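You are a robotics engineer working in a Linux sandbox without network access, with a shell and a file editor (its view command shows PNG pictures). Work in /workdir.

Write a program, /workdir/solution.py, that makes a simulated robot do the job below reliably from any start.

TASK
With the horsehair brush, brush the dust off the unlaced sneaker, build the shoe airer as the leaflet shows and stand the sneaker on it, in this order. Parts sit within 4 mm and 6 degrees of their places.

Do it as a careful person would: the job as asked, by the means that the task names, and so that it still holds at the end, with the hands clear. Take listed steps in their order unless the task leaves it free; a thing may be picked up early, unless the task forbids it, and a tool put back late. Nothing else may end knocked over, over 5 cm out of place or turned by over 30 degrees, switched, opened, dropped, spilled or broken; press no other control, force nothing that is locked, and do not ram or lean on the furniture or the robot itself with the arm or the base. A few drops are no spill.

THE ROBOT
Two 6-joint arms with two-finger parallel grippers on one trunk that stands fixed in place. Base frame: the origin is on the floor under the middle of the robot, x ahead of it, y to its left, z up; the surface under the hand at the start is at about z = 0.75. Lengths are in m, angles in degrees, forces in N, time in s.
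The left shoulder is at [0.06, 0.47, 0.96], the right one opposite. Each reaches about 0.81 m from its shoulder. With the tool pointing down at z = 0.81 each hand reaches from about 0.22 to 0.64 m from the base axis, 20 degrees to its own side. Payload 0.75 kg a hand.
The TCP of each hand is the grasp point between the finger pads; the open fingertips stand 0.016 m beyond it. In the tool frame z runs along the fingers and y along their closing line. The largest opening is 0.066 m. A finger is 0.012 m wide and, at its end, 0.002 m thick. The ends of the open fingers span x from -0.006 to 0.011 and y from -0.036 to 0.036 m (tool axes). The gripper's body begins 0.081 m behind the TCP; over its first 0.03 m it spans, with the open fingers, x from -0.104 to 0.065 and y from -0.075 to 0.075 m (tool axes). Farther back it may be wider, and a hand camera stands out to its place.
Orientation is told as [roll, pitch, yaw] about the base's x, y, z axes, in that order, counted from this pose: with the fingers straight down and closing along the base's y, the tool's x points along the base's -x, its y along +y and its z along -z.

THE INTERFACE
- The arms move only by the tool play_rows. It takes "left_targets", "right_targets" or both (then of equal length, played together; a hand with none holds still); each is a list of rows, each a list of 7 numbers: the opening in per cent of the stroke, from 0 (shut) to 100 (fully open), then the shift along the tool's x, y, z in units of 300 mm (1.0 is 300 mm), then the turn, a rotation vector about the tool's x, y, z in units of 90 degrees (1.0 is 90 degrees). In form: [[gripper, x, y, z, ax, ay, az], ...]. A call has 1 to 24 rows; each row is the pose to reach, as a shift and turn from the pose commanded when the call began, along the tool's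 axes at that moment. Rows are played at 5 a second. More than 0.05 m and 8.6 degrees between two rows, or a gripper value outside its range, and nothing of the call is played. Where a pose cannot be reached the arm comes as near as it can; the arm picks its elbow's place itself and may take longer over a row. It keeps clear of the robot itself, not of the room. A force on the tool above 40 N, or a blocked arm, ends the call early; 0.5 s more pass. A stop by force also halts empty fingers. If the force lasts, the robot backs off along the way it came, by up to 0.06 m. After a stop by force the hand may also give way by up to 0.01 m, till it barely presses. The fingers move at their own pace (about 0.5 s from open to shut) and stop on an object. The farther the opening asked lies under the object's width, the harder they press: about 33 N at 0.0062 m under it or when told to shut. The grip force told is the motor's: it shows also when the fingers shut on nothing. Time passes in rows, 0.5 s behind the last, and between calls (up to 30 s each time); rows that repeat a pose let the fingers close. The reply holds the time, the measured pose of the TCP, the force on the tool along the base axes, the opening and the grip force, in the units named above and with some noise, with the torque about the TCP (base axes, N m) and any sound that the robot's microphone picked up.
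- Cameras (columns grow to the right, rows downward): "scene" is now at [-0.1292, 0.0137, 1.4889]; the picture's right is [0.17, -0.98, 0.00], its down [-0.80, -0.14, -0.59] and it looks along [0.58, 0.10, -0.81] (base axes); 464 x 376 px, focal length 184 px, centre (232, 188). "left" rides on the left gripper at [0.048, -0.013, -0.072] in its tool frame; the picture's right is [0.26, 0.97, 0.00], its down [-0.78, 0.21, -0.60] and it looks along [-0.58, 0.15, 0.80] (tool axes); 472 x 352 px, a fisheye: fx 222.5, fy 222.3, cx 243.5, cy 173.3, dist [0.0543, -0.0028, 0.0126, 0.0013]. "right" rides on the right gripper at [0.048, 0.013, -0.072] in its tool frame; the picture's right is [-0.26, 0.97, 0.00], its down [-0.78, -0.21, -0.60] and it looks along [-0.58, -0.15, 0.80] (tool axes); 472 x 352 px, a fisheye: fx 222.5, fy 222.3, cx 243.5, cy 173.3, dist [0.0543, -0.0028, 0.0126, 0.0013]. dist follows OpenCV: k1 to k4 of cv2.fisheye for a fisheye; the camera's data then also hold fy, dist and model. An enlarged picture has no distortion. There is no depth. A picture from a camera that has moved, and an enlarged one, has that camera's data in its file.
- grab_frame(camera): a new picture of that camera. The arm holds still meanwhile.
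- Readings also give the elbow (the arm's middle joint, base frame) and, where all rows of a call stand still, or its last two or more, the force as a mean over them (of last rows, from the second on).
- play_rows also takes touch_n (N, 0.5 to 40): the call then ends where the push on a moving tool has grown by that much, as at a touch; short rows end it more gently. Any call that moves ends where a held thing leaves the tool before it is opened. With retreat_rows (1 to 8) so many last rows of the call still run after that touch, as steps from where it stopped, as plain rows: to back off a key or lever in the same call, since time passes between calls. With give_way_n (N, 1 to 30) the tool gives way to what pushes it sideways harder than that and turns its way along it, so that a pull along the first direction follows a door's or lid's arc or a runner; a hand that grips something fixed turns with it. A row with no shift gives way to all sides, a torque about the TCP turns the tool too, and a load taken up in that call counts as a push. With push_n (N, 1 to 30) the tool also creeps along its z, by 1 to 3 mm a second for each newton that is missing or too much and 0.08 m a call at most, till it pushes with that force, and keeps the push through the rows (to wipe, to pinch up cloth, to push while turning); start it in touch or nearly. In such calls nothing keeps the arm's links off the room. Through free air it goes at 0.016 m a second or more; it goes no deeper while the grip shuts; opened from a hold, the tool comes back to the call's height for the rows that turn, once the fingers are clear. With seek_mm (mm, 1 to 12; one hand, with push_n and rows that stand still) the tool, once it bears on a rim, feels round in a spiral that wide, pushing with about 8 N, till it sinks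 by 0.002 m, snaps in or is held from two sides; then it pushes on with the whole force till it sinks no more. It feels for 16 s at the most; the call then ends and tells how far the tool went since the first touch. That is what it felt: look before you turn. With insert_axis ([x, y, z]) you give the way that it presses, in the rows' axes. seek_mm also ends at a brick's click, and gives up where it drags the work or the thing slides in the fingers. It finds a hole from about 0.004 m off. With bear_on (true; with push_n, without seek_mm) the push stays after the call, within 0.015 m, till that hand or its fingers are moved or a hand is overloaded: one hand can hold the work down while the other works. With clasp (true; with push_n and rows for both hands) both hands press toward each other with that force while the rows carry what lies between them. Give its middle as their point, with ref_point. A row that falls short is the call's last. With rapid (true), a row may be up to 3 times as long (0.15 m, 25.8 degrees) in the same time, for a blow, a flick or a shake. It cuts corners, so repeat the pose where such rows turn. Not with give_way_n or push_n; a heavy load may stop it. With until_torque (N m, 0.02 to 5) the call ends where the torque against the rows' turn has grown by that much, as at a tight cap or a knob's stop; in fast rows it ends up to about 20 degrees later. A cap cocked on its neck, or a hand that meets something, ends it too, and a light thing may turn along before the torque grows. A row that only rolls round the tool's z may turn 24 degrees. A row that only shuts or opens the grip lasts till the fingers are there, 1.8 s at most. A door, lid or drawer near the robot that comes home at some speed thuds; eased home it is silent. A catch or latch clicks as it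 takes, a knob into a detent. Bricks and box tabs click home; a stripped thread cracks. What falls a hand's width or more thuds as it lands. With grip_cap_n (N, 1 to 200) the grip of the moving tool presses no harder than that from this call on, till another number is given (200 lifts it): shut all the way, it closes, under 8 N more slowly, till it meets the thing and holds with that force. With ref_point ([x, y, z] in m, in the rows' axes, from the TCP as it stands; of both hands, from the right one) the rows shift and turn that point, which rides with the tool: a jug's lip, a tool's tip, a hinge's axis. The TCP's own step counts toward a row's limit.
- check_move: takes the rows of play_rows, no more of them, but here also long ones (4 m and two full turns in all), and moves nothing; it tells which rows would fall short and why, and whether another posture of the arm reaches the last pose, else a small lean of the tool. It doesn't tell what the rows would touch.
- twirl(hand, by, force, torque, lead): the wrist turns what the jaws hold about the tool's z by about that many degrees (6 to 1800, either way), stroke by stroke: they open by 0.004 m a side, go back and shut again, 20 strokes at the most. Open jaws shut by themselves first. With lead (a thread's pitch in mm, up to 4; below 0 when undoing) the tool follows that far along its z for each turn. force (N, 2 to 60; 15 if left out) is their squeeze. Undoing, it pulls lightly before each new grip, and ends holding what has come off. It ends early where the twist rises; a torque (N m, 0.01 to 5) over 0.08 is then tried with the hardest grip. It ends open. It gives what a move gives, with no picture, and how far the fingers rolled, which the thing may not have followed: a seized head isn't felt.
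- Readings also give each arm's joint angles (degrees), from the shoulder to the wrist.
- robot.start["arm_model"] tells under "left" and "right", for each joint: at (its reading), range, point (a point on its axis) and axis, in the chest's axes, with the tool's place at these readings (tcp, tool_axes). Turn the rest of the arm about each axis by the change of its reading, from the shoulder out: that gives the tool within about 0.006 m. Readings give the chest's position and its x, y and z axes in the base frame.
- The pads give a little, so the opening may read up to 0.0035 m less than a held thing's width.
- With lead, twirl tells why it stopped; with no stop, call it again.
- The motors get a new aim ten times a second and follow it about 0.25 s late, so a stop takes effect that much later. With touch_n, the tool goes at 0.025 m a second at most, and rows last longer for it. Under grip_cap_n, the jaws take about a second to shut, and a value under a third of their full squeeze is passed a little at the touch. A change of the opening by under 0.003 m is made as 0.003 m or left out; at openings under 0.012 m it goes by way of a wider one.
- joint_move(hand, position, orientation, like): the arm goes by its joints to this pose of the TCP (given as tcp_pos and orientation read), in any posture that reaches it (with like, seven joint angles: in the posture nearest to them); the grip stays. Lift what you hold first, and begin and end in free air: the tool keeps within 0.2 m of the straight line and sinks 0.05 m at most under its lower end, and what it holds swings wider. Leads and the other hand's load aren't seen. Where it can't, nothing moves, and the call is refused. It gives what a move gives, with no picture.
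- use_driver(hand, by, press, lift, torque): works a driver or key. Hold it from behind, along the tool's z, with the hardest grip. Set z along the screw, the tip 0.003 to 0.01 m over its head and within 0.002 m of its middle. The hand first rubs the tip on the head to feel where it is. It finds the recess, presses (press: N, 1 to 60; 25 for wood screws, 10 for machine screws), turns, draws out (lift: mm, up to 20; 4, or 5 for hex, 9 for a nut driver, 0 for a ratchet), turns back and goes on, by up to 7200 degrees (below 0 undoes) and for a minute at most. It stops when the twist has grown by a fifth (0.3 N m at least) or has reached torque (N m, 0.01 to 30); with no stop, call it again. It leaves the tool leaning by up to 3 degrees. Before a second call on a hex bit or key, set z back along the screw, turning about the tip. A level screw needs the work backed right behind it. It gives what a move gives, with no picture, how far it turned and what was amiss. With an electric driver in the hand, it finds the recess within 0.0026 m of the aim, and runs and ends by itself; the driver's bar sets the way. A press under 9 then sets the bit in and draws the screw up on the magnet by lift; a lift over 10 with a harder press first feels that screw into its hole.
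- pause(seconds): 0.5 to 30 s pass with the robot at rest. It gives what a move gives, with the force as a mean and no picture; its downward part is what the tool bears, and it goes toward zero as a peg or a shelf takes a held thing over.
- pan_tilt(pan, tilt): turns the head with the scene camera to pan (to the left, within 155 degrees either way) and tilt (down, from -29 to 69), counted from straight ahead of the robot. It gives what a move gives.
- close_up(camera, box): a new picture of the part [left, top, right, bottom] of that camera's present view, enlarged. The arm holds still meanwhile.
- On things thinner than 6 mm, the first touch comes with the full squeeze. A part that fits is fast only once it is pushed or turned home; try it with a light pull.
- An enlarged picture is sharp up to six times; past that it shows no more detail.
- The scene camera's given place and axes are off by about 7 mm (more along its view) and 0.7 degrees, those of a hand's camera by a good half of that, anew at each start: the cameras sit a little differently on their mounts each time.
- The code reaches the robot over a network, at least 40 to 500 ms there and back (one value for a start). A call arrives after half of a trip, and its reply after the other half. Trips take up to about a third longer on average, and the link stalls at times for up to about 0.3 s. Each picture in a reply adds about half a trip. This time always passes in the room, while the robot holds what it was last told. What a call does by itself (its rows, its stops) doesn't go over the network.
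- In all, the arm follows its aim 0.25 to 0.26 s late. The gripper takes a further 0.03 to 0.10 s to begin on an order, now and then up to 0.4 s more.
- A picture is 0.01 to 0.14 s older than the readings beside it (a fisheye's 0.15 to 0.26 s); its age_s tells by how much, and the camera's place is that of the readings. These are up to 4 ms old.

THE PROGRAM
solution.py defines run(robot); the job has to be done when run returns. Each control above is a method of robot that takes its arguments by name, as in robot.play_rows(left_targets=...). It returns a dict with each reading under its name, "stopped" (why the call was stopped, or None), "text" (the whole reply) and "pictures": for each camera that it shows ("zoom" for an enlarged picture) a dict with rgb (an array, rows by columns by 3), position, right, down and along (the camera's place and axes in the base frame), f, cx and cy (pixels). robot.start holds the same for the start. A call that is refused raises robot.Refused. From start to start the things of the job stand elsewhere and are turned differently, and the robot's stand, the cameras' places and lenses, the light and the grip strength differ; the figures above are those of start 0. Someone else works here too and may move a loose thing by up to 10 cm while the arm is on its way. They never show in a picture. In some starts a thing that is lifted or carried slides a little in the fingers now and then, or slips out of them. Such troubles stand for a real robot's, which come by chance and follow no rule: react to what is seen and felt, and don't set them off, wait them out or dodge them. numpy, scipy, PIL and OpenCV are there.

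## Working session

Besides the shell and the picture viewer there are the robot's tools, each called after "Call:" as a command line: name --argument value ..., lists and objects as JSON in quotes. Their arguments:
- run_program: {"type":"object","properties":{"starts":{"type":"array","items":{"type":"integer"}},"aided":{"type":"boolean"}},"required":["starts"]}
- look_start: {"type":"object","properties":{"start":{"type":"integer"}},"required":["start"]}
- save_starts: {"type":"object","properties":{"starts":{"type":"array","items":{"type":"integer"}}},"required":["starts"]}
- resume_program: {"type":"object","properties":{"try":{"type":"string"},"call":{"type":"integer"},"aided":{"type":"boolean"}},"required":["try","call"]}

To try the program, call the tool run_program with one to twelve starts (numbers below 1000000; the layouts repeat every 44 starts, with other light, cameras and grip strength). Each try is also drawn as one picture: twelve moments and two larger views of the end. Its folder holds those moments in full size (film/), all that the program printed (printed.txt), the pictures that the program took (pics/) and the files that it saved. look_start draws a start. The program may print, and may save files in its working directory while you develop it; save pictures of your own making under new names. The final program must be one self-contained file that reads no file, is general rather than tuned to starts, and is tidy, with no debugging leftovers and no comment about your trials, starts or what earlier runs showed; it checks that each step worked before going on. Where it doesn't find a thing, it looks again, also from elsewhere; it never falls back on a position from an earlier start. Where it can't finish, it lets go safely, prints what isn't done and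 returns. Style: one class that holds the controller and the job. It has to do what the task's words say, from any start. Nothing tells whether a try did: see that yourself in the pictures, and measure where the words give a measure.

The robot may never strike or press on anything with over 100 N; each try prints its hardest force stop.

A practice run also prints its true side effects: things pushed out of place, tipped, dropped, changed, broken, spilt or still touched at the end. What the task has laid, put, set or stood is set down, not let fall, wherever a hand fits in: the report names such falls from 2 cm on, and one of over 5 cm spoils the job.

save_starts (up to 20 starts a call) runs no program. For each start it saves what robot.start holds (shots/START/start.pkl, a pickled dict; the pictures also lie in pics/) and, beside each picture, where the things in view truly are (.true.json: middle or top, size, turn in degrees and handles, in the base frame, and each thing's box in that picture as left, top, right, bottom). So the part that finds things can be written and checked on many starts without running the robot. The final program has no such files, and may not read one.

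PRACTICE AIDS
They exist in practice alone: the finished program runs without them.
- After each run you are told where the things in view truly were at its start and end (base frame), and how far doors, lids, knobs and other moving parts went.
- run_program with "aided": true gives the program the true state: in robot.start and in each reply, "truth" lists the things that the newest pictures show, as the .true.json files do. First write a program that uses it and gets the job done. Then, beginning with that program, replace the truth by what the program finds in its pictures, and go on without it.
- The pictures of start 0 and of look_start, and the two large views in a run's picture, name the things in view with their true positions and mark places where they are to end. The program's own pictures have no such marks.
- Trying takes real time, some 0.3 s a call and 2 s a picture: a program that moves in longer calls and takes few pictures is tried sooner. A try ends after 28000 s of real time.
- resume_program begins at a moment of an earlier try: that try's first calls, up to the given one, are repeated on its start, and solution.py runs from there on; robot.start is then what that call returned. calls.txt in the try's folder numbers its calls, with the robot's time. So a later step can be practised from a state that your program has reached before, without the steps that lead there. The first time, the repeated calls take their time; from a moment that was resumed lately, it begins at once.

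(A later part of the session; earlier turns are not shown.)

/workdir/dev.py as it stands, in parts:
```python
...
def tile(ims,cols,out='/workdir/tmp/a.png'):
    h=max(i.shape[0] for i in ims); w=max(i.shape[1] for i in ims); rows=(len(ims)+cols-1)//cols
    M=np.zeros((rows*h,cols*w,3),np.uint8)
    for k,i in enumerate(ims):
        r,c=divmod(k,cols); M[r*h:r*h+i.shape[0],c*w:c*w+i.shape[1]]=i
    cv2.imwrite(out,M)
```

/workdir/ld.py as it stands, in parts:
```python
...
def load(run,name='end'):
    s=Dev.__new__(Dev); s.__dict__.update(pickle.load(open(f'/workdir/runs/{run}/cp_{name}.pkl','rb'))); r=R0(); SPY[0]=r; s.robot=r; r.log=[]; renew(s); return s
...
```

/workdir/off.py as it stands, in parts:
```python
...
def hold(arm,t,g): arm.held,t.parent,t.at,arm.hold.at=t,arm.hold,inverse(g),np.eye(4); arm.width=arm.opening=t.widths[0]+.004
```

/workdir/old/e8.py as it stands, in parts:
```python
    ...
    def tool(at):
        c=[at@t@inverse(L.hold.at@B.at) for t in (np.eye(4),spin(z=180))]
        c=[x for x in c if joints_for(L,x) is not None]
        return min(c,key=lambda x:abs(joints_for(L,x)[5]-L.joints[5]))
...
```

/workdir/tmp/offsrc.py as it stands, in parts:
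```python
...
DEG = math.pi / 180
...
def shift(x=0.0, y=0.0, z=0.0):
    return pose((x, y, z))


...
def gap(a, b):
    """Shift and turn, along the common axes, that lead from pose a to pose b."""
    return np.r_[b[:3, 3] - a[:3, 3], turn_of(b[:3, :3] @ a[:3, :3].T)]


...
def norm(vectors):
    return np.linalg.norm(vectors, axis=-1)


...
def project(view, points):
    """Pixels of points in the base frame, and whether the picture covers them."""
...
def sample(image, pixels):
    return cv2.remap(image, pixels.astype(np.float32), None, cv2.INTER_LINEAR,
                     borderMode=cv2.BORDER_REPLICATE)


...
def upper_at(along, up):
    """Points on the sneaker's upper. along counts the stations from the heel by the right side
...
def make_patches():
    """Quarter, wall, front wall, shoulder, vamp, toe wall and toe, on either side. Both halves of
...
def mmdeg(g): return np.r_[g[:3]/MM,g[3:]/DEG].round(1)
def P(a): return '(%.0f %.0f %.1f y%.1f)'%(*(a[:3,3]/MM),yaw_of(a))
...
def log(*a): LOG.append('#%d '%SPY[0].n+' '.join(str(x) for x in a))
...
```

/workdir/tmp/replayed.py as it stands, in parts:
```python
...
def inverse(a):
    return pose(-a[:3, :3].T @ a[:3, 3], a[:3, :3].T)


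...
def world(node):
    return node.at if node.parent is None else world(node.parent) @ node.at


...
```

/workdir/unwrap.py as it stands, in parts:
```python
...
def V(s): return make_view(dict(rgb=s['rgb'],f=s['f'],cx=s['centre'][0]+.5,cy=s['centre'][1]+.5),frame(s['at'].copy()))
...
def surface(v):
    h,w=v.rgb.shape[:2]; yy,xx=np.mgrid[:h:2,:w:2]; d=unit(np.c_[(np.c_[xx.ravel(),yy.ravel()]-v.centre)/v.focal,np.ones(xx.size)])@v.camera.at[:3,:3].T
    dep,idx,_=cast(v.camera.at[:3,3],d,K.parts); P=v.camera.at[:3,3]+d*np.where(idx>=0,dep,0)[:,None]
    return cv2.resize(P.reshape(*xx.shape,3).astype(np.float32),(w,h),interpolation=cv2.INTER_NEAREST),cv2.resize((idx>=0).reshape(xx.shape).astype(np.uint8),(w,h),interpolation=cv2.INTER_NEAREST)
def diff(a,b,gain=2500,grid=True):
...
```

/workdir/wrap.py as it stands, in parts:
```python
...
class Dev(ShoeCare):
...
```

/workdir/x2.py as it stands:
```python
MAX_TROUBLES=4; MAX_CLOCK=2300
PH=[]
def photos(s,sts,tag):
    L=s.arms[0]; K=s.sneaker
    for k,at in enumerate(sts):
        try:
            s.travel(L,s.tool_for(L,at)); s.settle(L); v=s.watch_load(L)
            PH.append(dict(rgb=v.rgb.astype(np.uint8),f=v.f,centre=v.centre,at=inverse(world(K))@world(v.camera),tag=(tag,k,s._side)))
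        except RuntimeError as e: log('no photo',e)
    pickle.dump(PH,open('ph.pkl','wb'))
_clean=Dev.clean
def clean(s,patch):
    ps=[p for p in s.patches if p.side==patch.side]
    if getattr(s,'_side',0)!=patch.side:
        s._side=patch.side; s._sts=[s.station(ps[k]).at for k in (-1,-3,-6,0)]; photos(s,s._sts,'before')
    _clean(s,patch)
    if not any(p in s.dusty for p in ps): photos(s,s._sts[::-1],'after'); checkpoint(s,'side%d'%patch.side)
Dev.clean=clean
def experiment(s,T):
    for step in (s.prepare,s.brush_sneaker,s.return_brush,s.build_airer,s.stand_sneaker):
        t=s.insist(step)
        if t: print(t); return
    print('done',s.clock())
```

View /workdir/tmp/a.png

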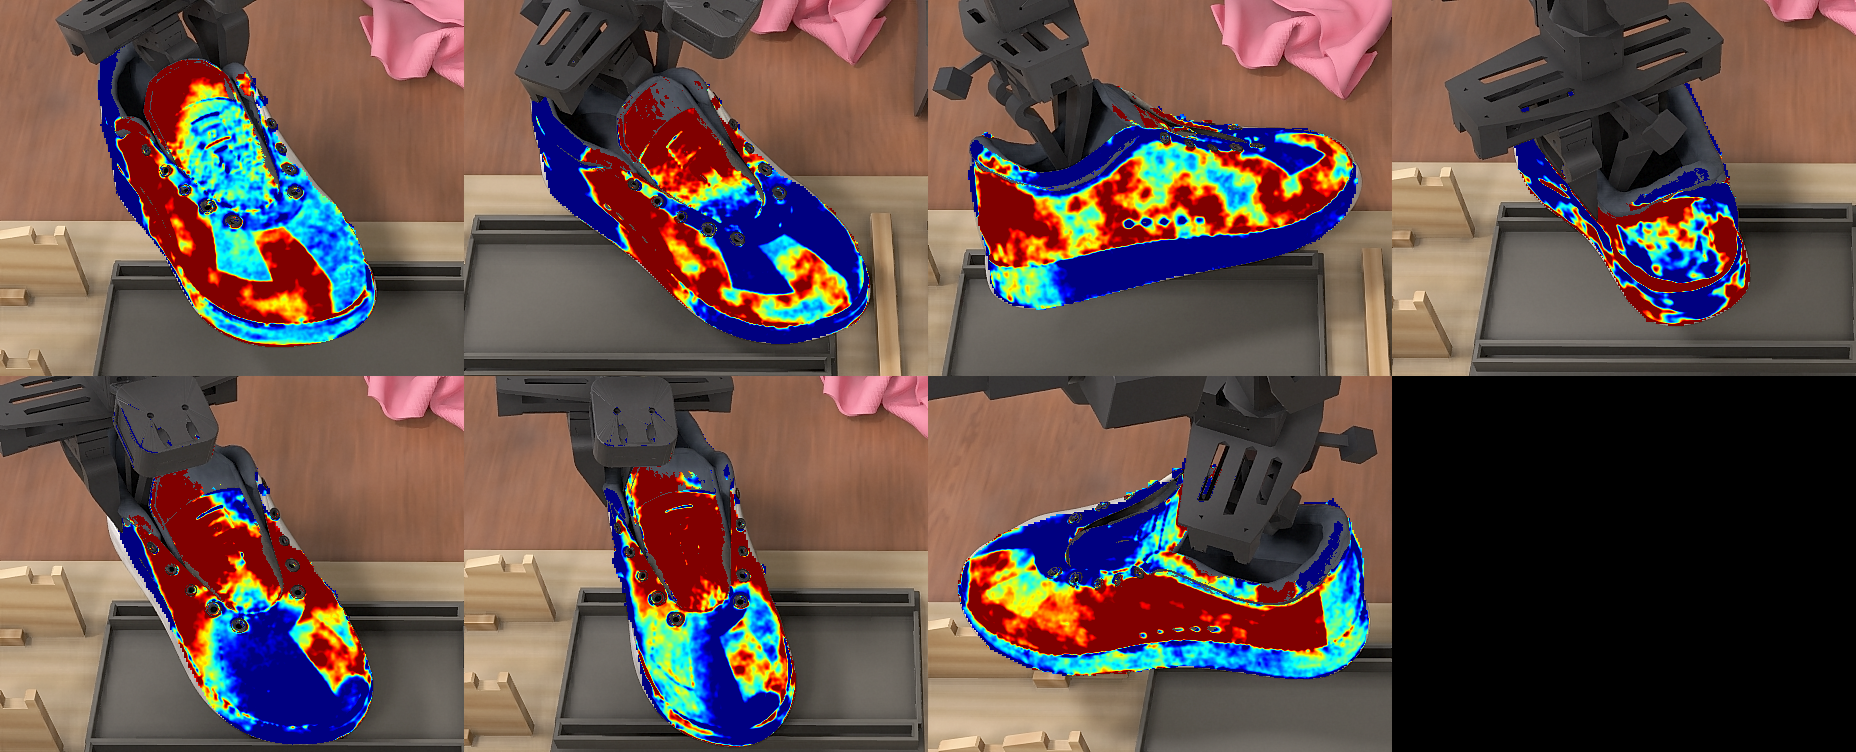

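```bash
cd /workdir; cat mont.py; ls runs/028_start187/m0047* runs/028_start187/m0382* runs/028_start179/m0526* runs/028_start193/m0100*; python3 mont.py tmp/b.png 2 0.55 runs/028_start187/m0053_*.jpg $(ls runs/028_start187/m0047_*.jpg | head -1) $(ls runs/028_start187/m0382_*.jpg | head -1) $(ls runs/028_start179/m0526_*.jpg | head -1); G="m brush" W=200 ./ev 028_start187 360 382; G="m brush" W=200 ./ev 028_start179 500 526
```

```text
import sys, cv2, numpy as np
# usage: mont.py out cols scale files...
out=sys.argv[1]; cols=int(sys.argv[2]); sc=float(sys.argv[3]); fs=sys.argv[4:]
import os
if os.path.exists(out): os.remove(out)
ims=[cv2.imread(f) for f in fs]
ims=[cv2.resize(i,None,fx=sc,fy=sc,interpolation=cv2.INTER_CUBIC if sc>1 else cv2.INTER_AREA) for i in ims]
h=max(i.shape[0] for i in ims); w=max(i.shape[1] for i in ims)
rows=(len(ims)+cols-1)//cols
M=np.zeros((rows*h,cols*w,3),np.uint8)
for k,i in enumerate(ims):
    r,c=divmod(k,cols); M[r*h:r*h+i.shape[0],c*w:c*w+i.shape[1]]=i
    cv2.putText(M,fs[k].split('/')[-1][:-4],(c*w+3,r*h+12),0,0.45,(0,255,255),1)
cv2.imwrite(out,M)
runs/028_start179/m0526_241.jpg
runs/028_start179/m0526_242.jpg
runs/028_start179/m0526_243.jpg
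runs/028_start179/m0526_244.jpg
runs/028_start179/m0526_245.jpg
runs/028_start179/m0526_246.jpg
runs/028_start179/m0526_247.jpg
runs/028_start187/m0047_10.jpg
runs/028_start187/m0047_11.jpg
runs/028_start187/m0047_12.jpg
runs/028_start187/m0047_13.jpg
runs/028_start187/m0047_14.jpg
runs/028_start187/m0047_15.jpg
runs/028_start187/m0047_16.jpg
runs/028_start187/m0382_230.jpg
runs/028_start187/m0382_231.jpg
runs/028_start187/m0382_232.jpg
runs/028_start187/m0382_233.jpg
runs/028_start187/m0382_234.jpg
runs/028_start187/m0382_235.jpg
runs/028_start187/m0382_236.jpg
runs/028_start193/m0100_53.jpg
runs/028_start193/m0100_54.jpg
runs/028_start193/m0100_55.jpg
runs/028_start193/m0100_56.jpg
runs/028_start193/m0100_57.jpg
runs/028_start193/m0100_58.jpg
runs/028_start193/m0100_59.jpg
#372 m brush OK 52/88 s0.63 (310 -130 884.6 y179.5) TRUE(8 -309 900 y180 t22) err(-1.6 -0.2 4.0) tool[0.3 -0.1 3.6 -0.1 0.1 0.1] [0.2 0 0.1 -0.1 -0.8 0] 0.2s
#382 m brush BAD 22/89 s0.11 (310 -131 881.2 y179.6) TRUE(13 -310 918 y180 t10) err(-5.9 -0.1 -17.3) tool[0 0 0 0 0 0] [0 0 0 0 0 0] 0.2s
#382 m brush BAD 28/90 s0.19 (310 -131 881.2 y179.6) TRUE(13 -310 918 y180 t10) err(-5.9 -0.1 -17.3) tool[0 0 0 0 0 0] [0 0 0 0 0 0] 0.3s
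#382 m brush BAD 18/66 s0.15 (293 -130 877.1 y180.0) TRUE(13 -310 918 y180 t10) err(-16.7 0.2 -25.2) tool[0 0 0 0 0 0] [0 0 0 0 0 0] 0.3s
#382 m brush BAD 43/82 s0.28 (325 -131 890.9 y179.4) TRUE(13 -310 918 y180 t10) err(1.6 -0.3 -6.3) tool[0 0 0 0 0 0] [0 0 0 0 0 0] 0.3s
#382 m brush BAD 15/81 s0.12 (276 -130 879.0 y-179.3) TRUE(13 -310 918 y180 t10) err(-29.6 0.4 -28.8) tool[0 0 0 0 0 0] [0 0 0 0 0 0] 0.4s
#382 m brush BAD 38/68 s0.37 (335 -131 905.1 y179.2) TRUE(13 -310 918 y180 t10) err(4.8 -0.5 6.7) tool[0 0 0 0 0 0] [0 0 0 0 0 0] 0.4s
#382 m brush BAD 22/89 s0.11 (310 -131 881.2 y179.6) TRUE(13 -310 918 y180 t10) err(-5.9 -0.1 -17.3) tool[0 0 0 0 0 0] [0 0 0 0 0 0] 0.2s
#526 m brush BAD 16/83 s0.10 (321 -317 892.3 y-179.4) TRUE(7 -305 933 y179 t32) err(2.1 -0.1 -19.9) tool[0 0 0 0 0 0] [0 0 0 0 0 0] 0.2s
#526 m brush BAD 25/82 s0.21 (321 -317 892.3 y-179.4) TRUE(7 -305 933 y179 t32) err(2.1 -0.1 -19.9) tool[0 0 0 0 0 0] [0 0 0 0 0 0] 0.3s
#526 m brush BAD 23/91 s0.12 (307 -317 885.3 y-178.9) TRUE(7 -305 933 y179 t32) err(-5.3 0.0 -28.3) tool[0 0 0 0 0 0] [0 0 0 0 0 0] 0.3s
#526 m brush BAD 24/51 s0.27 (332 -317 903.8 y-179.8) TRUE(7 -305 933 y179 t32) err(6.1 -0.2 -9.5) tool[0 0 0 0 0 0] [0 0 0 0 0 0] 0.3s
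#526 m brush BAD 12/54 s0.14 (291 -317 883.7 y-178.3) TRUE(7 -305 933 y179 t32) err(-15.1 0.1 -33.7) tool[0 0 0 0 0 0] [0 0 0 0 0 0] 0.2s
#526 m brush BAD 26/50 s0.27 (339 -318 918.4 y179.8) TRUE(7 -305 933 y179 t32) err(6.3 -0.5 1.7) tool[0 0 0 0 0 0] [0 0 0 0 0 0] 0.3s
#526 m brush BAD 16/83 s0.10 (321 -317 892.3 y-179.4) TRUE(7 -305 933 y179 t32) err(2.1 -0.1 -19.9) tool[0 0 0 0 0 0] [0 0 0 0 0 0] 0.2s
```

```bash
cd /workdir; cat unwrap.py; cat > tmp/ba2.py <<'E'
import sys
from unwrap import *
def pairs(run):
    PH=pickle.load(open(f'/workdir/runs/{run}/ph.pkl','rb')); D={p['tag']:p for p in PH}
    return [(D[t],D[('after',3-t[1],t[2])]) for t in D if t[0]=='before' and ('after',3-t[1],t[2]) in D and t[1]<2]
r=[diff(a,b) for run in sys.argv[1:] for a,b in pairs(run)]
tile([x[0] for x in r],4)
E
./py tmp/ba2.py 028_start179 028_start193 027_start136 027_start138 027_start142 027_start147
```

```text
from dev import *
import os
def V(s): return make_view(dict(rgb=s['rgb'],f=s['f'],cx=s['centre'][0]+.5,cy=s['centre'][1]+.5),frame(s['at'].copy()))
K=make_thing('sneaker',*SNEAKER)
def surface(v):
    h,w=v.rgb.shape[:2]; yy,xx=np.mgrid[:h:2,:w:2]; d=unit(np.c_[(np.c_[xx.ravel(),yy.ravel()]-v.centre)/v.focal,np.ones(xx.size)])@v.camera.at[:3,:3].T
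    dep,idx,_=cast(v.camera.at[:3,3],d,K.parts); P=v.camera.at[:3,3]+d*np.where(idx>=0,dep,0)[:,None]
    return cv2.resize(P.reshape(*xx.shape,3).astype(np.float32),(w,h),interpolation=cv2.INTER_NEAREST),cv2.resize((idx>=0).reshape(xx.shape).astype(np.uint8),(w,h),interpolation=cv2.INTER_NEAREST)
def diff(a,b,gain=2500,grid=True):
    va,vb=V(a),V(b); P,m=surface(va); ga,gb=[np.log(cv2.GaussianBlur(x.rgb,(0,0),1.2)+5) for x in (va,vb)]
    pts=P[m>0][::50]; A=cv2.estimateAffine2D(project(va,pts)[0].astype(np.float32),project(vb,pts)[0].astype(np.float32))[0]
    H=np.vstack([A,[0,0,1]]).astype(np.float32)
    try: H=cv2.findTransformECC(va.rgb.mean(2),vb.rgb.mean(2),H,cv2.MOTION_HOMOGRAPHY,(3,100,1e-6),cv2.erode(surface(vb)[1],np.ones((3,3))),3)[1]
    except cv2.error: print('ecc failed')
    D=cv2.warpPerspective(gb,H,m.shape[::-1],flags=cv2.INTER_LINEAR|cv2.WARP_INVERSE_MAP)-ga; D=D[...,2]; D-=np.median(D[m>0])
    im=cv2.applyColorMap(np.clip(128+D*gain,0,255).astype(np.uint8),cv2.COLORMAP_JET); src=(255*(va.rgb[:,:,::-1]/255)**.8).astype(np.uint8); im[(m==0)|(va.rgb.mean(2)<70)]=src[(m==0)|(va.rgb.mean(2)<70)]
    if grid:
        for ax,step in ((0,.045),(2,.025)):
            q=np.floor(P[...,ax]/step); e=((np.roll(q,1,0)!=q)|(np.roll(q,1,1)!=q))&(m>0); src[e]=(0,0,255) if ax==0 else (255,0,0)
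    return im,src
if __name__=='__main__':
    d=sys.argv[1] if len(sys.argv)>1 else os.popen('./last').read().strip(); PH=pickle.load(open(d+'/ph.pkl','rb'))
    r=[diff(PH[k],PH[k+1]) for k in range(0,len(PH)-1,2)]
    tile([x[0] for x in r]+([x[1] for x in r] if len(r)<5 else []),min(len(r),4))Traceback (most recent call last):
  File "/workdir/tmp/ba2.py", line 6, in <module>
    r=[diff(a,b) for run in sys.argv[1:] for a,b in pairs(run)]
                                                    ~~~~~^^^^^
  File "/workdir/tmp/ba2.py", line 4, in pairs
    PH=pickle.load(open(f'/workdir/runs/{run}/ph.pkl','rb')); D={p['tag']:p for p in PH}
                   ~~~~^^^^^^^^^^^^^^^^^^^^^^^^^^^^^^^^^^^^
FileNotFoundError: [Errno 2] No such file or directory: '/workdir/runs/027_start142/ph.pkl'
```

View /workdir/tmp/a.png

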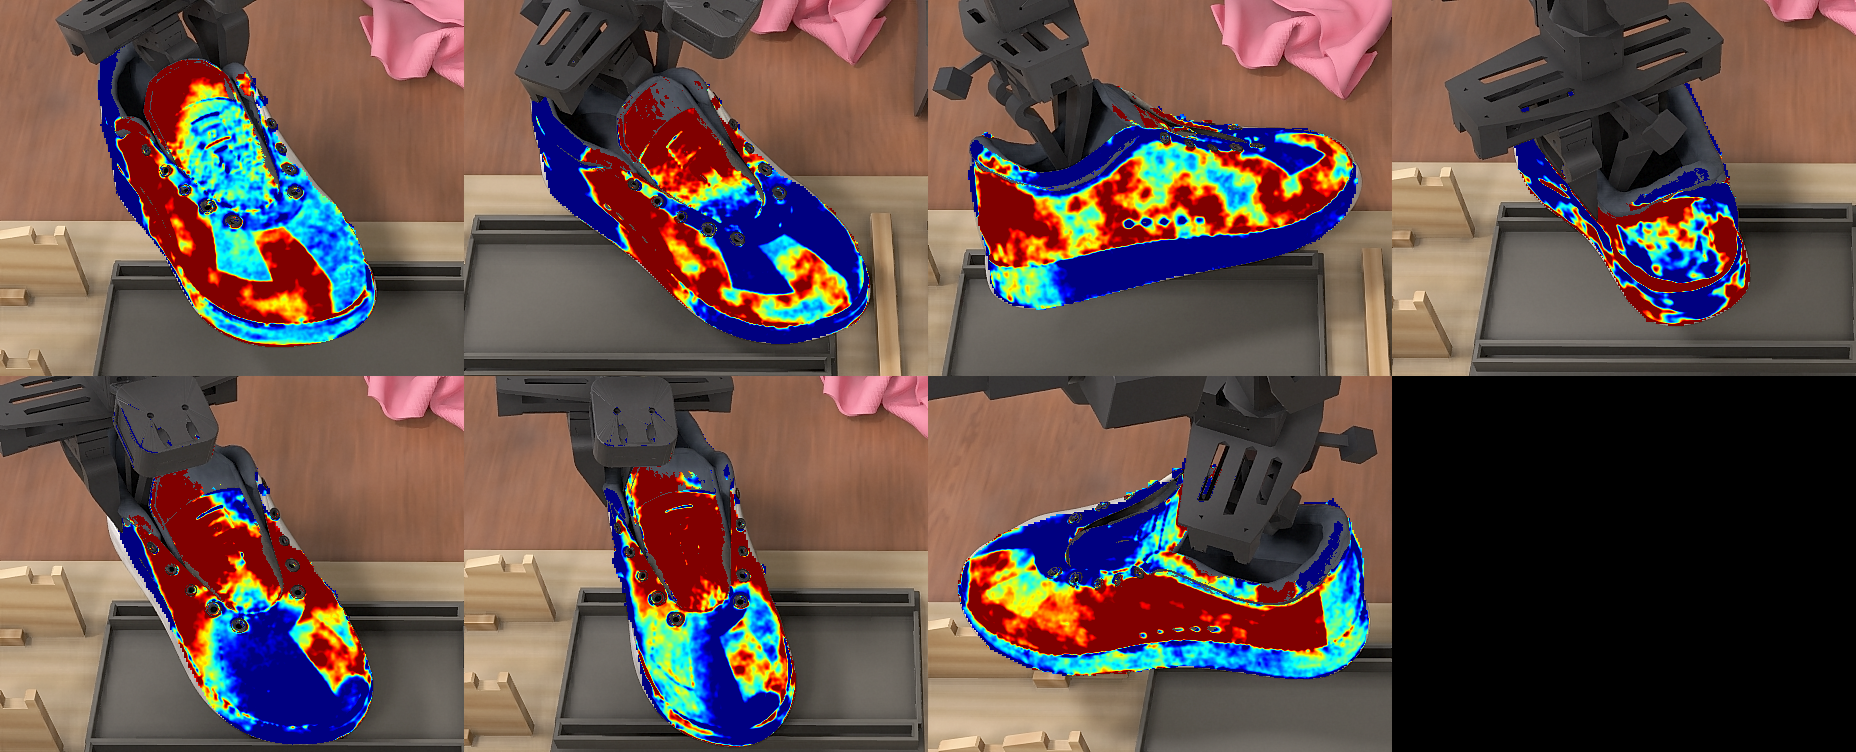

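```bash
cd /workdir; ./py tmp/ba2.py 028_start179 028_start193 027_start136 027_start138 027_start147
```

```text
(no output)
```

View /workdir/tmp/a.png

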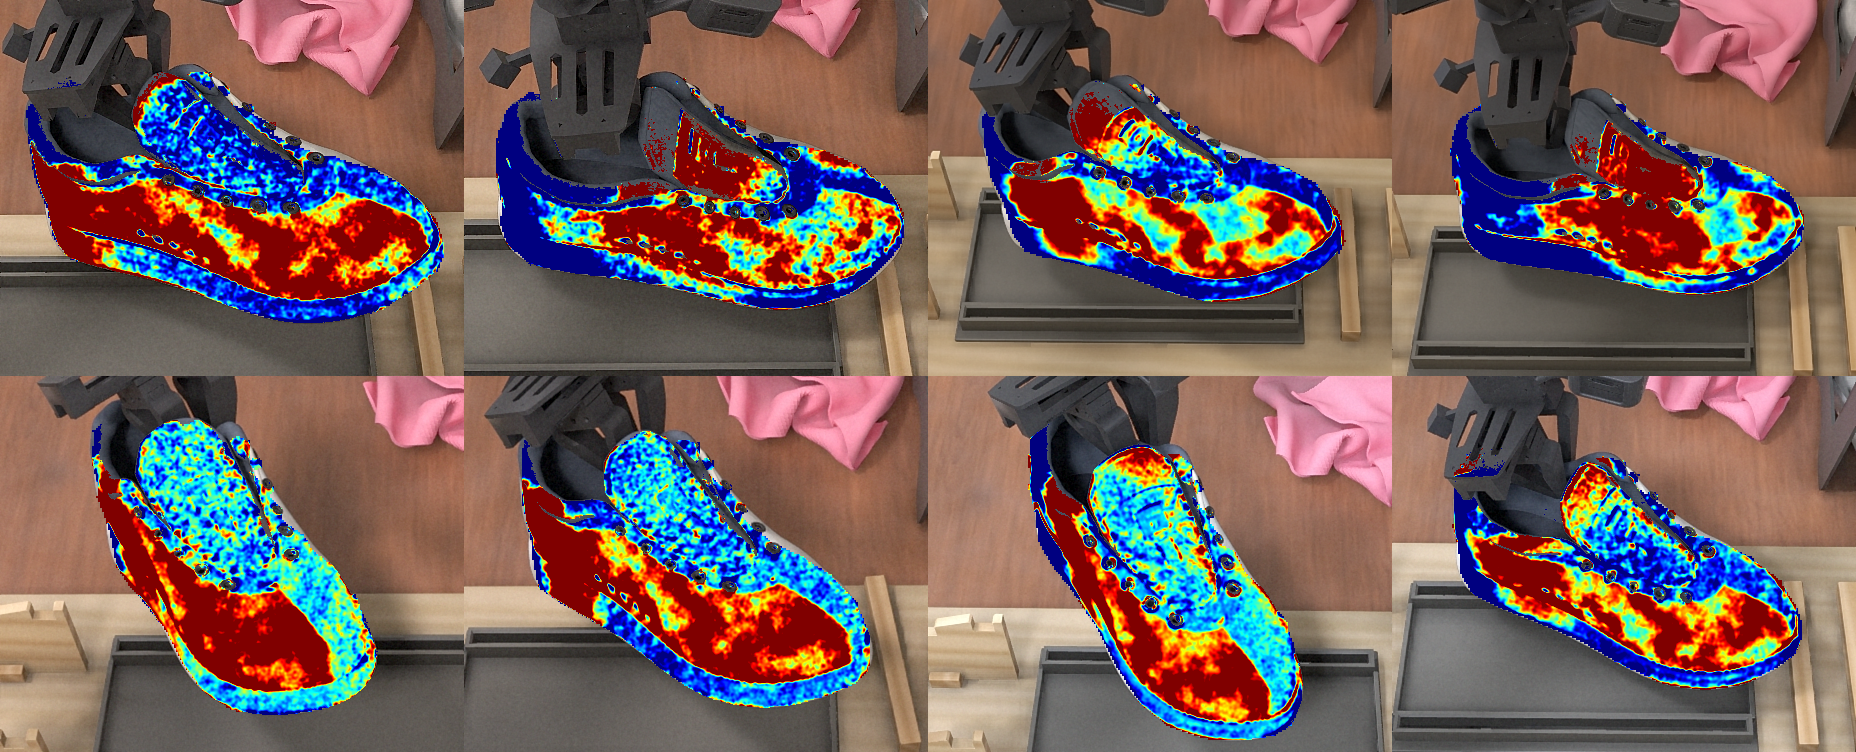

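```bash
cd /workdir; cat replay.py; cat tmp/br.py; ls -la runs/028_start133/*.pkl | head -20; cat py
```

```text
# replay.py run exp [snippet]: feed a run's logged replies to the present code
import sys,pickle,glob,os
run_,exp=sys.argv[1:3]
src=''.join(open(f).read() for f in sorted(glob.glob('/workdir/src/[a-y]_*.py')))+open('/workdir/wrap.py').read()+open('/workdir/'+exp).read()
open('/workdir/tmp/replayed.py','w').write(src); exec(compile(src,'/workdir/tmp/replayed.py','exec'))
LG=pickle.load(open(f'/workdir/runs/{run_}/log.pkl','rb'))
class End(Exception): pass
class Fake:
    Refused=KeyError
    def __init__(s): s.start=LG[0][2]; s.i=0
    def __getattr__(s,name):
        def f(**kw):
            s.i+=1
            if s.i>=len(LG) or s.i>STOP or LG[s.i][0]!=name: raise End('log ends/diverges at %d: %s'%(s.i,name))
            return LG[s.i][2]
        return f
STOP=int(os.environ.get('STOP',1e9))
os.makedirs('/workdir/tmp/rp',exist_ok=True); os.chdir('/workdir/tmp/rp'); [os.remove(f) for f in glob.glob('*')]
if os.environ.get('PRE'): exec(os.environ['PRE'])
spy=SPY[0]=Spy(Fake()); s=Dev(spy)
try: experiment(s,truth(LG[0][2]))
except End as e: print(e)
except Exception: print(traceback.format_exc()[-900:])
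print('\n'.join(LOG[-int(os.environ.get('N',30)):]))
if len(sys.argv)>3: exec(sys.argv[3])
from unwrap import *
ims=[]
for run in sys.argv[1:]:
    PH=pickle.load(open(f'/workdir/runs/{run}/ph.pkl','rb')); D={p['tag'][:2]:p for p in PH if p['tag'][2]==-1}
    for t in (('before',0),('after',3)):
        v=V(D[t]); P,m=surface(v); g=np.log(cv2.GaussianBlur(v.rgb,(0,0),1.3)+2); d=g[...,2]-g[...,0]; d-=np.median(d[m>0])
        im=cv2.applyColorMap(np.clip(128+d*2500,0,255).astype(np.uint8),cv2.COLORMAP_JET); im[m==0]=v.rgb[m==0][:,::-1]
        ims.append(cv2.resize(im[30:,60:420],None,fx=1.3,fy=1.3))
    ims.append(cv2.resize(np.clip((v.rgb[30:,60:420,::-1]-v.rgb[m>0].mean()*.6)*2,0,255).astype(np.uint8),None,fx=1.3,fy=1.3))
tile(ims,3)
-rw-r--r-- 1 agent agent   7717632 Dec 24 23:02 runs/028_start133/cp_brush_sneaker.pkl
-rw-r--r-- 1 agent agent   7721705 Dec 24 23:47 runs/028_start133/cp_build_airer.pkl
-rw-r--r-- 1 agent agent   7728634 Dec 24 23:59 runs/028_start133/cp_end.pkl
-rw-r--r-- 1 agent agent    684765 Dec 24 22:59 runs/028_start133/cp_prepare.pkl
-rw-r--r-- 1 agent agent   7721723 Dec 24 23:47 runs/028_start133/cp_return_brush.pkl
-rw-r--r-- 1 agent agent   7721585 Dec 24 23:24 runs/028_start133/cp_side-1.pkl
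-rw-r--r-- 1 agent agent   7721720 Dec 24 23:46 runs/028_start133/cp_side1.pkl
-rw-r--r-- 1 agent agent   7728794 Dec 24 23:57 runs/028_start133/cp_stand_sneaker.pkl
-rw-r--r-- 1 agent agent   7725404 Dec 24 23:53 runs/028_start133/cp_t1.pkl
-rw-r--r-- 1 agent agent 150240258 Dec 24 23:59 runs/028_start133/log.pkl
-rw-r--r-- 1 agent agent   7855370 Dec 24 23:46 runs/028_start133/ph.pkl
#!/bin/bash
cd /workdir; PYTHONPATH=$PYTHONPATH:/workdir python3 "$@"
```

```bash
cd /workdir; cp -r src tmp/src_028; cp wrap.py x2.py tmp/src_028/; sed -i "s#glob.glob('/workdir/src/\[a-y\]_\*.py')#glob.glob(os.environ.get('SRC','/workdir/src')+'/[a-y]_*.py')#; s#os.makedirs('/workdir/tmp/rp',exist_ok=True); os.chdir('/workdir/tmp/rp')#RP='/workdir/tmp/rp'+run_[-3:]; os.makedirs(RP,exist_ok=True); os.chdir(RP)#; s#/workdir/tmp/replayed.py#/workdir/tmp/replayed.py#" replay.py
cat > tmp/pre_h.py <<'E'
HV=[]
_wl=Dev.watch_load; _hue=Dev.hue; _rub=Dev.rub
def wl(s,arm,place=None):
    v=_wl(s,arm,place); s._v=v; return v
def hue(s,p):
    h=_hue(s,p); v=s._v; HV.append(dict(kind='hue',n=s.robot.n,patch=s.patches.index(p),rgb=v.rgb.astype(np.uint8),f=v.f,centre=v.centre,at=inverse(world(s.sneaker))@world(v.camera),world=world(s.sneaker),hold=s.arms[0].hold.at,tool=s.arms[0].tool.at,g=s.sneaker.at)); return h
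def rub(s,p,b,d):
    R=s.arms[1]; e=dict(kind='rub',n=s.robot.n,patch=s.patches.index(p),brush=b,depth=d,hold=R.hold.at.copy(),g=s.brush.at,world=world(s.sneaker),errors=R.errors.copy()); HV.append(e); _rub(s,p,b,d); e['hold2']=R.hold.at.copy(); e['n2']=s.robot.n
Dev.watch_load=wl; Dev.hue=hue; Dev.rub=rub
cv2.imwrite=lambda *a:0
E
cat > tmp/rph.sh <<'E'
#!/bin/bash
cd /workdir; SRC=/workdir/tmp/src_${2:-028} N=2 PRE="$(cat tmp/pre_h.py)" ./py replay.py $1 tmp/src_${2:-028}/x2.py "pickle.dump(HV,open('/workdir/runs/$1/hv.pkl','wb')); print(len(HV))" 2>&1 | tail -5 | cut -c1-200
E
chmod +x tmp/rph.sh; sed -i 's/^except End as e: print(e)/except (End,KeyboardInterrupt) as e: print(e)/' replay.py; (tmp/rph.sh 028_start133; tmp/rph.sh 028_start187) > tmp/m0.txt & sleep 3; (tmp/rph.sh 028_start179; tmp/rph.sh 028_start193) > tmp/m1.txt; wait; cat tmp/m0.txt tmp/m1.txt
```

```text
Still running in the background as job /tmp/bash_jobs.1000/15bcb1e66753 (pid 7831).
```

```bash
cd /workdir; cat tmp/m0.txt tmp/m1.txt; cat > tmp/uw.py <<'E'
# unwrapped per-rub changes: rows=patches
from unwrap import *
def unwrapped(a,b,U,Vv):
    va,vb=V(a),V(b); P,m=surface(va); ga,gb=[np.log(cv2.GaussianBlur(x.rgb,(0,0),1.2)+5) for x in (va,vb)]
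    pts=P[m>0][::50]; A=cv2.estimateAffine2D(project(va,pts)[0].astype(np.float32),project(vb,pts)[0].astype(np.float32))[0]
    H=np.vstack([A,[0,0,1]]).astype(np.float32)
    try: H=cv2.findTransformECC(va.rgb.mean(2),vb.rgb.mean(2),H,cv2.MOTION_HOMOGRAPHY,(3,50,1e-5),cv2.erode(surface(vb)[1],np.ones((3,3))),3)[1]
    except cv2.error: pass
    D=cv2.warpPerspective(gb,H,m.shape[::-1],flags=cv2.INTER_LINEAR|cv2.WARP_INVERSE_MAP)-ga; D=D[...,2]-D[...,0]
    X=upper_at(U,Vv); px=project(va,X)[0]; seen=norm(sample(P,px)-X)<.008
    return sample(D,px),seen&(sample(va.rgb.mean(2),px)>70)
U,Vv=np.meshgrid(np.linspace(-3,25,700),np.linspace(3,0,90))
if __name__=='__main__':
  HV=pickle.load(open(f'/workdir/runs/{sys.argv[1]}/hv.pkl','rb')); rows=[]; ps=make_patches()
  for k in range(16):
    h=[e for e in HV if e['kind']=='hue' and e['patch']==k]
    if len(h)<2: continue
    D,seen=unwrapped(h[0],h[-1],U,Vv); im=cv2.applyColorMap(np.clip(80+D*4000,0,255).astype(np.uint8),cv2.COLORMAP_JET); im[~seen]=40
    X=upper_at(U,Vv); d=norm(X[:,:,None]-ps[k].points).min(2); im[(d<.0012)]=255
    for u in range(-3,26): im[::3,min(int((u+3)*25),699)]=0
    im[[30,60],::3]=0; cv2.putText(im,str(k),(2,14),0,.5,(255,255,255),1); rows.append(im)
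  tile(rows,2)
E
./py tmp/uw.py 028_start133
```

```text
  pickle.dump({k:v for k,v in s.__dict__.items() if k!='robot'},open('cp_%s.pkl'%name,'wb')); log('CHECKPOINT',name)
done 2057.2
#743  m sneaker OK 227/416 s0.41 (324 52 829.5 y-90.9) TRUE(3 -27 894 y-91 t8) err(0.3 -1.1 -2.8)  sneaker[ 3.  -4.5  0.6  0.  -0.1 -0.6] 0.9s
#743 RELEASED sneaker off [ 4.5  3.   0.   0.   0.  -0.7] misplaced [5.1 4.5 0. ] TRUE(3 -27 894 y-91 t8) err(0.3 -1.1 -2.8) t=2057
94
  pickle.dump({k:v for k,v in s.__dict__.items() if k!='robot'},open('cp_%s.pkl'%name,'wb')); log('CHECKPOINT',name)

#382 TROUBLE RuntimeError('the brush has shifted in the fingers') watch_load<watch_load<wl<rest_brush<rub<rub<clean<clean<clean<brush_sneaker t=945
#382 CHECKPOINT t4
34
  pickle.dump({k:v for k,v in s.__dict__.items() if k!='robot'},open('cp_%s.pkl'%name,'wb')); log('CHECKPOINT',name)

#526 TROUBLE RuntimeError('the brush has shifted in the fingers') watch_load<watch_load<wl<rest_brush<rub<rub<clean<clean<clean<brush_sneaker t=1421
#526 CHECKPOINT t4
61
  pickle.dump({k:v for k,v in s.__dict__.items() if k!='robot'},open('cp_%s.pkl'%name,'wb')); log('CHECKPOINT',name)

#412 TROUBLE RuntimeError('the brush does not reach a part of the sneaker') station<clean<brush_sneaker t=1107
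#412 CHECKPOINT t4
51
```

View /workdir/tmp/a.png

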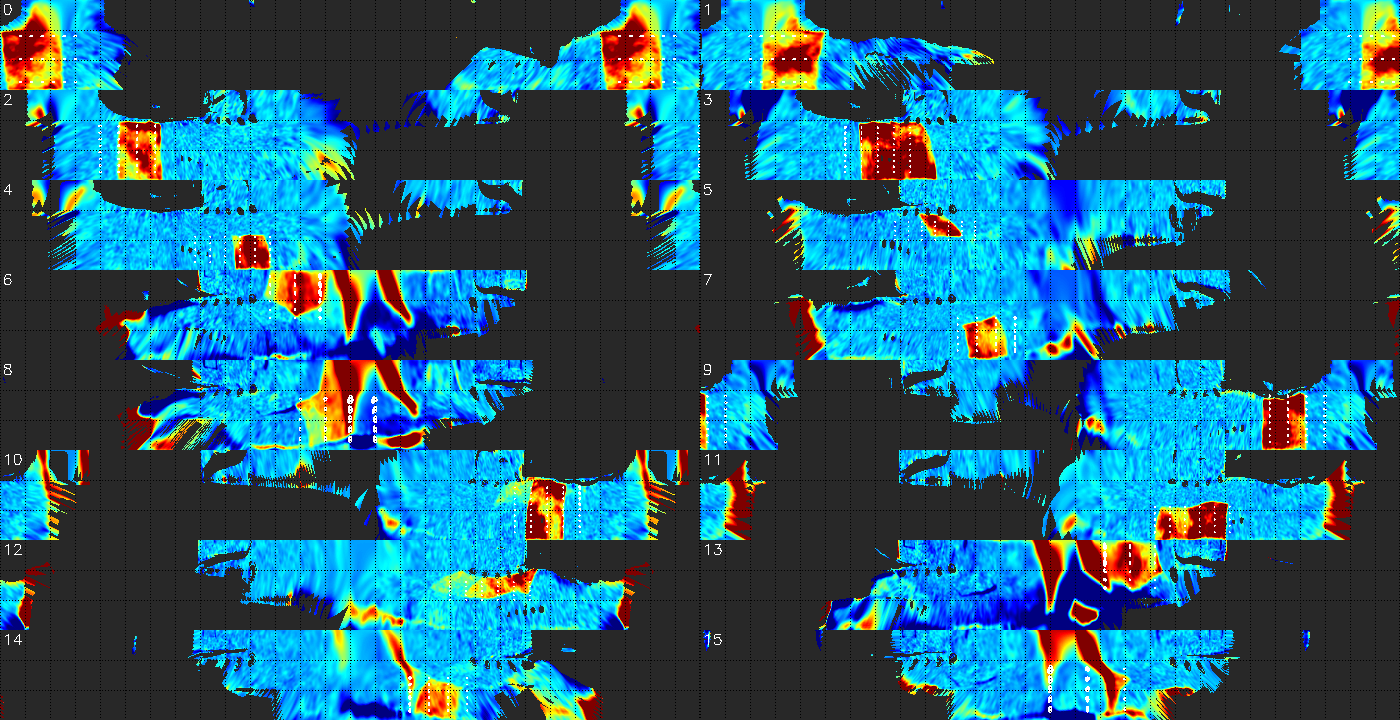

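```bash
cd /workdir; cat > tmp/t.py <<'E'
from unwrap import *
HV=pickle.load(open(f'/workdir/runs/028_start133/hv.pkl','rb')); ims=[]
for k in (6,8,15):
    h=[e for e in HV if e['kind']=='hue' and e['patch']==k]
    for e in (h[0],h[-1]): ims.append(e['rgb'][:,:,::-1].copy())
tile(ims,3)
E
./py tmp/t.py
```

```text
(no output)
```

View /workdir/tmp/a.png

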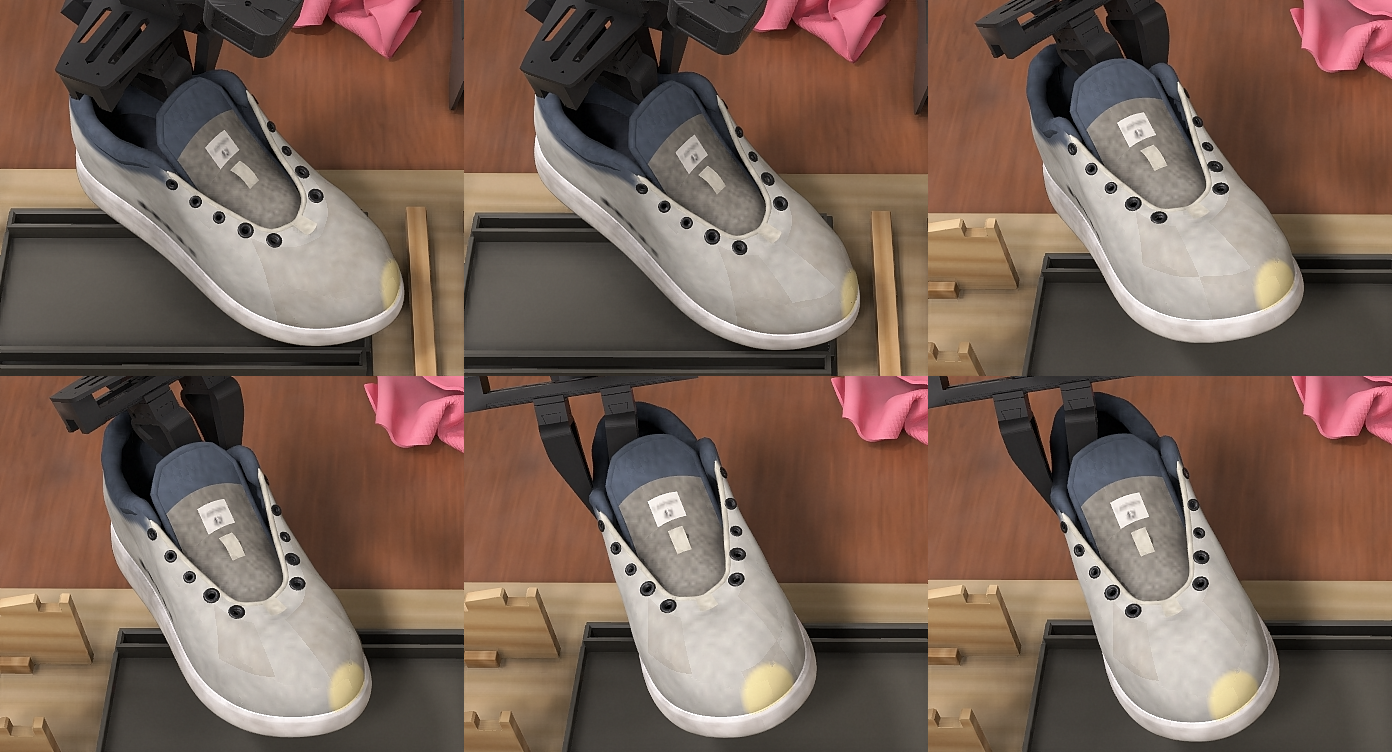

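```bash
cd /workdir; cat > tmp/t.py <<'E'
from ld import *
ps=make_patches()
for run in sys.argv[1:]:
    HV=pickle.load(open(f'/workdir/runs/{run}/hv.pkl','rb')); LG=pickle.load(open(f'/workdir/runs/{run}/log.pkl','rb')); print(run); last=None
    for i,e in enumerate(HV):
        if e['kind']=='rub':
            b=mmdeg(gap(e['hold'],e['hold2']))[4] if 'hold2' in e else 99
            k=mmdeg(gap(HV[i-1]['hold'],HV[i+1]['hold']))[4] if i+1<len(HV) and HV[i+1]['kind']=='hue' else 99
            mv=mmdeg(gap(HV[i-1]['world']@shift(*ps[e['patch']].points.mean(0)),HV[i+1]['world']@shift(*ps[e['patch']].points.mean(0))))[:3] if k!=99 else np.zeros(3)
            F=max(norm(np.array(r['right_force'])) for n,kw,r in LG[e['n']+1:e.get('n2',e['n']+9)] if 'right_force' in r) if e['n']+1<len(LG) else 0
            if last!=e['patch']:
                r=e['brush'][:3,:3].T@ps[e['patch']].axes
                print('\n  p%d roll%+.0f dir%+.0f h%.0f:'%(e['patch'],math.asin(r[1,2])/DEG,np.sign(r[0,0])*np.sign(r[0,2]),mmdeg(gap(np.eye(4),e['hold']))[4]),end=' '); last=e['patch']
            print('b%.0f k%.0f m%.0f|'%(b,k,norm(mv)),end=' ')
    print()
E
./py tmp/t.py 028_start133 028_start179 028_start187 028_start193
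```

```text
028_start133

  p0 roll+22 dir+1 h-0: b0 k-0 m2| b-0 k-0 m0| b-0 k-0 m0| 
  p1 roll+22 dir+1 h-0: b-0 k0 m1| b-0 k0 m1| b-0 k0 m0| 
  p2 roll+22 dir+1 h-1: b-0 k0 m2| b-0 k0 m1| 
  p3 roll+22 dir+1 h-1: b0 k-0 m3| b1 k0 m2| b1 k0 m0| 
  p4 roll+22 dir+1 h1: b-0 k-0 m2| b0 k-0 m1| 
  p5 roll+22 dir+1 h1: b-0 k0 m3| b-0 k0 m0| 
  p6 roll+22 dir+1 h1: b-0 k3 m6| b-0 k3 m8| 
  p7 roll+22 dir+1 h1: b0 k0 m2| b0 k1 m2| 
  p8 roll+22 dir+1 h1: b-0 k2 m9| b-0 k6 m19| 
  p9 roll+22 dir+1 h1: b0 k0 m2| b1 k0 m1| 
  p10 roll+22 dir+1 h3: b0 k0 m2| b1 k0 m0| b1 k0 m0| 
  p11 roll-22 dir-1 h5: b-0 k0 m2| b-0 k0 m1| b-0 k0 m1| 
  p12 roll-22 dir-1 h5: b0 k0 m3| b0 k0 m1| 
  p13 roll-22 dir-1 h5: b4 k5 m15| b-0 k4 m14| 
  p14 roll-22 dir-1 h9: b-0 k0 m2| b0 k1 m2| 
  p15 roll-22 dir-1 h9: b0 k3 m9| b-0 k1 m3| b-0 k0 m2| b-0 k1 m3| 
028_start179

  p0 roll-22 dir-1 h3: b0 k-0 m3| b0 k0 m1| 
  p1 roll-22 dir-1 h3: b-0 k-0 m4| b0 k-0 m2| b2 k0 m2| 
  p2 roll+22 dir+1 h6: b8 k0 m2| b99 k-0 m3| b6 k0 m3| 
  p3 roll-22 dir-1 h5: b0 k0 m2| b-1 k-0 m1| 
  p4 roll+22 dir+1 h5: b0 k0 m4| b2 k1 m1| b-0 k0 m1| 
  p5 roll-22 dir-1 h7: b3 k2 m9| b1 k0 m1| 
  p6 roll+22 dir+1 h10: b5 k4 m11| b0 k5 m13| b4 k1 m6| b20 k0 m2| 
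  p7 roll-22 dir-1 h39: b-0 k1 m5| b2 k6 m12| 
  p8 roll+22 dir+1 h42: b5 k2 m8| b2 k0 m1| b1 k0 m3| b-0 k-0 m2| 
  p9 roll+22 dir+1 h2: b99 k99 m0| 
028_start187

  p0 roll-22 dir-1 h-1: b0 k-0 m2| b-0 k-0 m0| b0 k0 m0| 
  p1 roll-22 dir-1 h-1: b0 k-0 m3| b0 k0 m0| 
  p2 roll+22 dir+1 h-0: b-0 k-0 m3| b99 k-0 m3| b99 k0 m124| 
  p9 roll-22 dir-1 h-1: b0 k0 m2| b2 k-0 m0| 
  p10 roll-22 dir-1 h1: b0 k0 m1| b-0 k0 m1| b0 k0 m0| 
  p11 roll-22 dir-1 h1: b-1 k0 m2| b99 k99 m0| 
028_start193

  p0 roll-22 dir-1 h-0: b0 k-0 m2| b0 k0 m0| 
  p1 roll-22 dir-1 h-0: b-0 k-0 m4| b6 k-0 m2| 
  p2 roll+22 dir+1 h5: b-0 k0 m2| b3 k0 m1| 
  p3 roll+22 dir+1 h8: b2 k0 m1| b1 k0 m0| 
  p4 roll+22 dir+1 h11: b4 k0 m5| b-0 k0 m1| b0 k0 m0| 
  p5 roll-22 dir-1 h15: b0 k0 m2| b2 k0 m1| b2 k0 m1| 
  p6 roll-22 dir-1 h19: b0 k1 m4| b0 k4 m9| 
  p7 roll-22 dir-1 h20: b-2 k0 m2| b1 k1 m8| 
  p8 roll+22 dir+1 h18: b2 k3 m7| b2 k5 m13| b2 k4 m11| 
```

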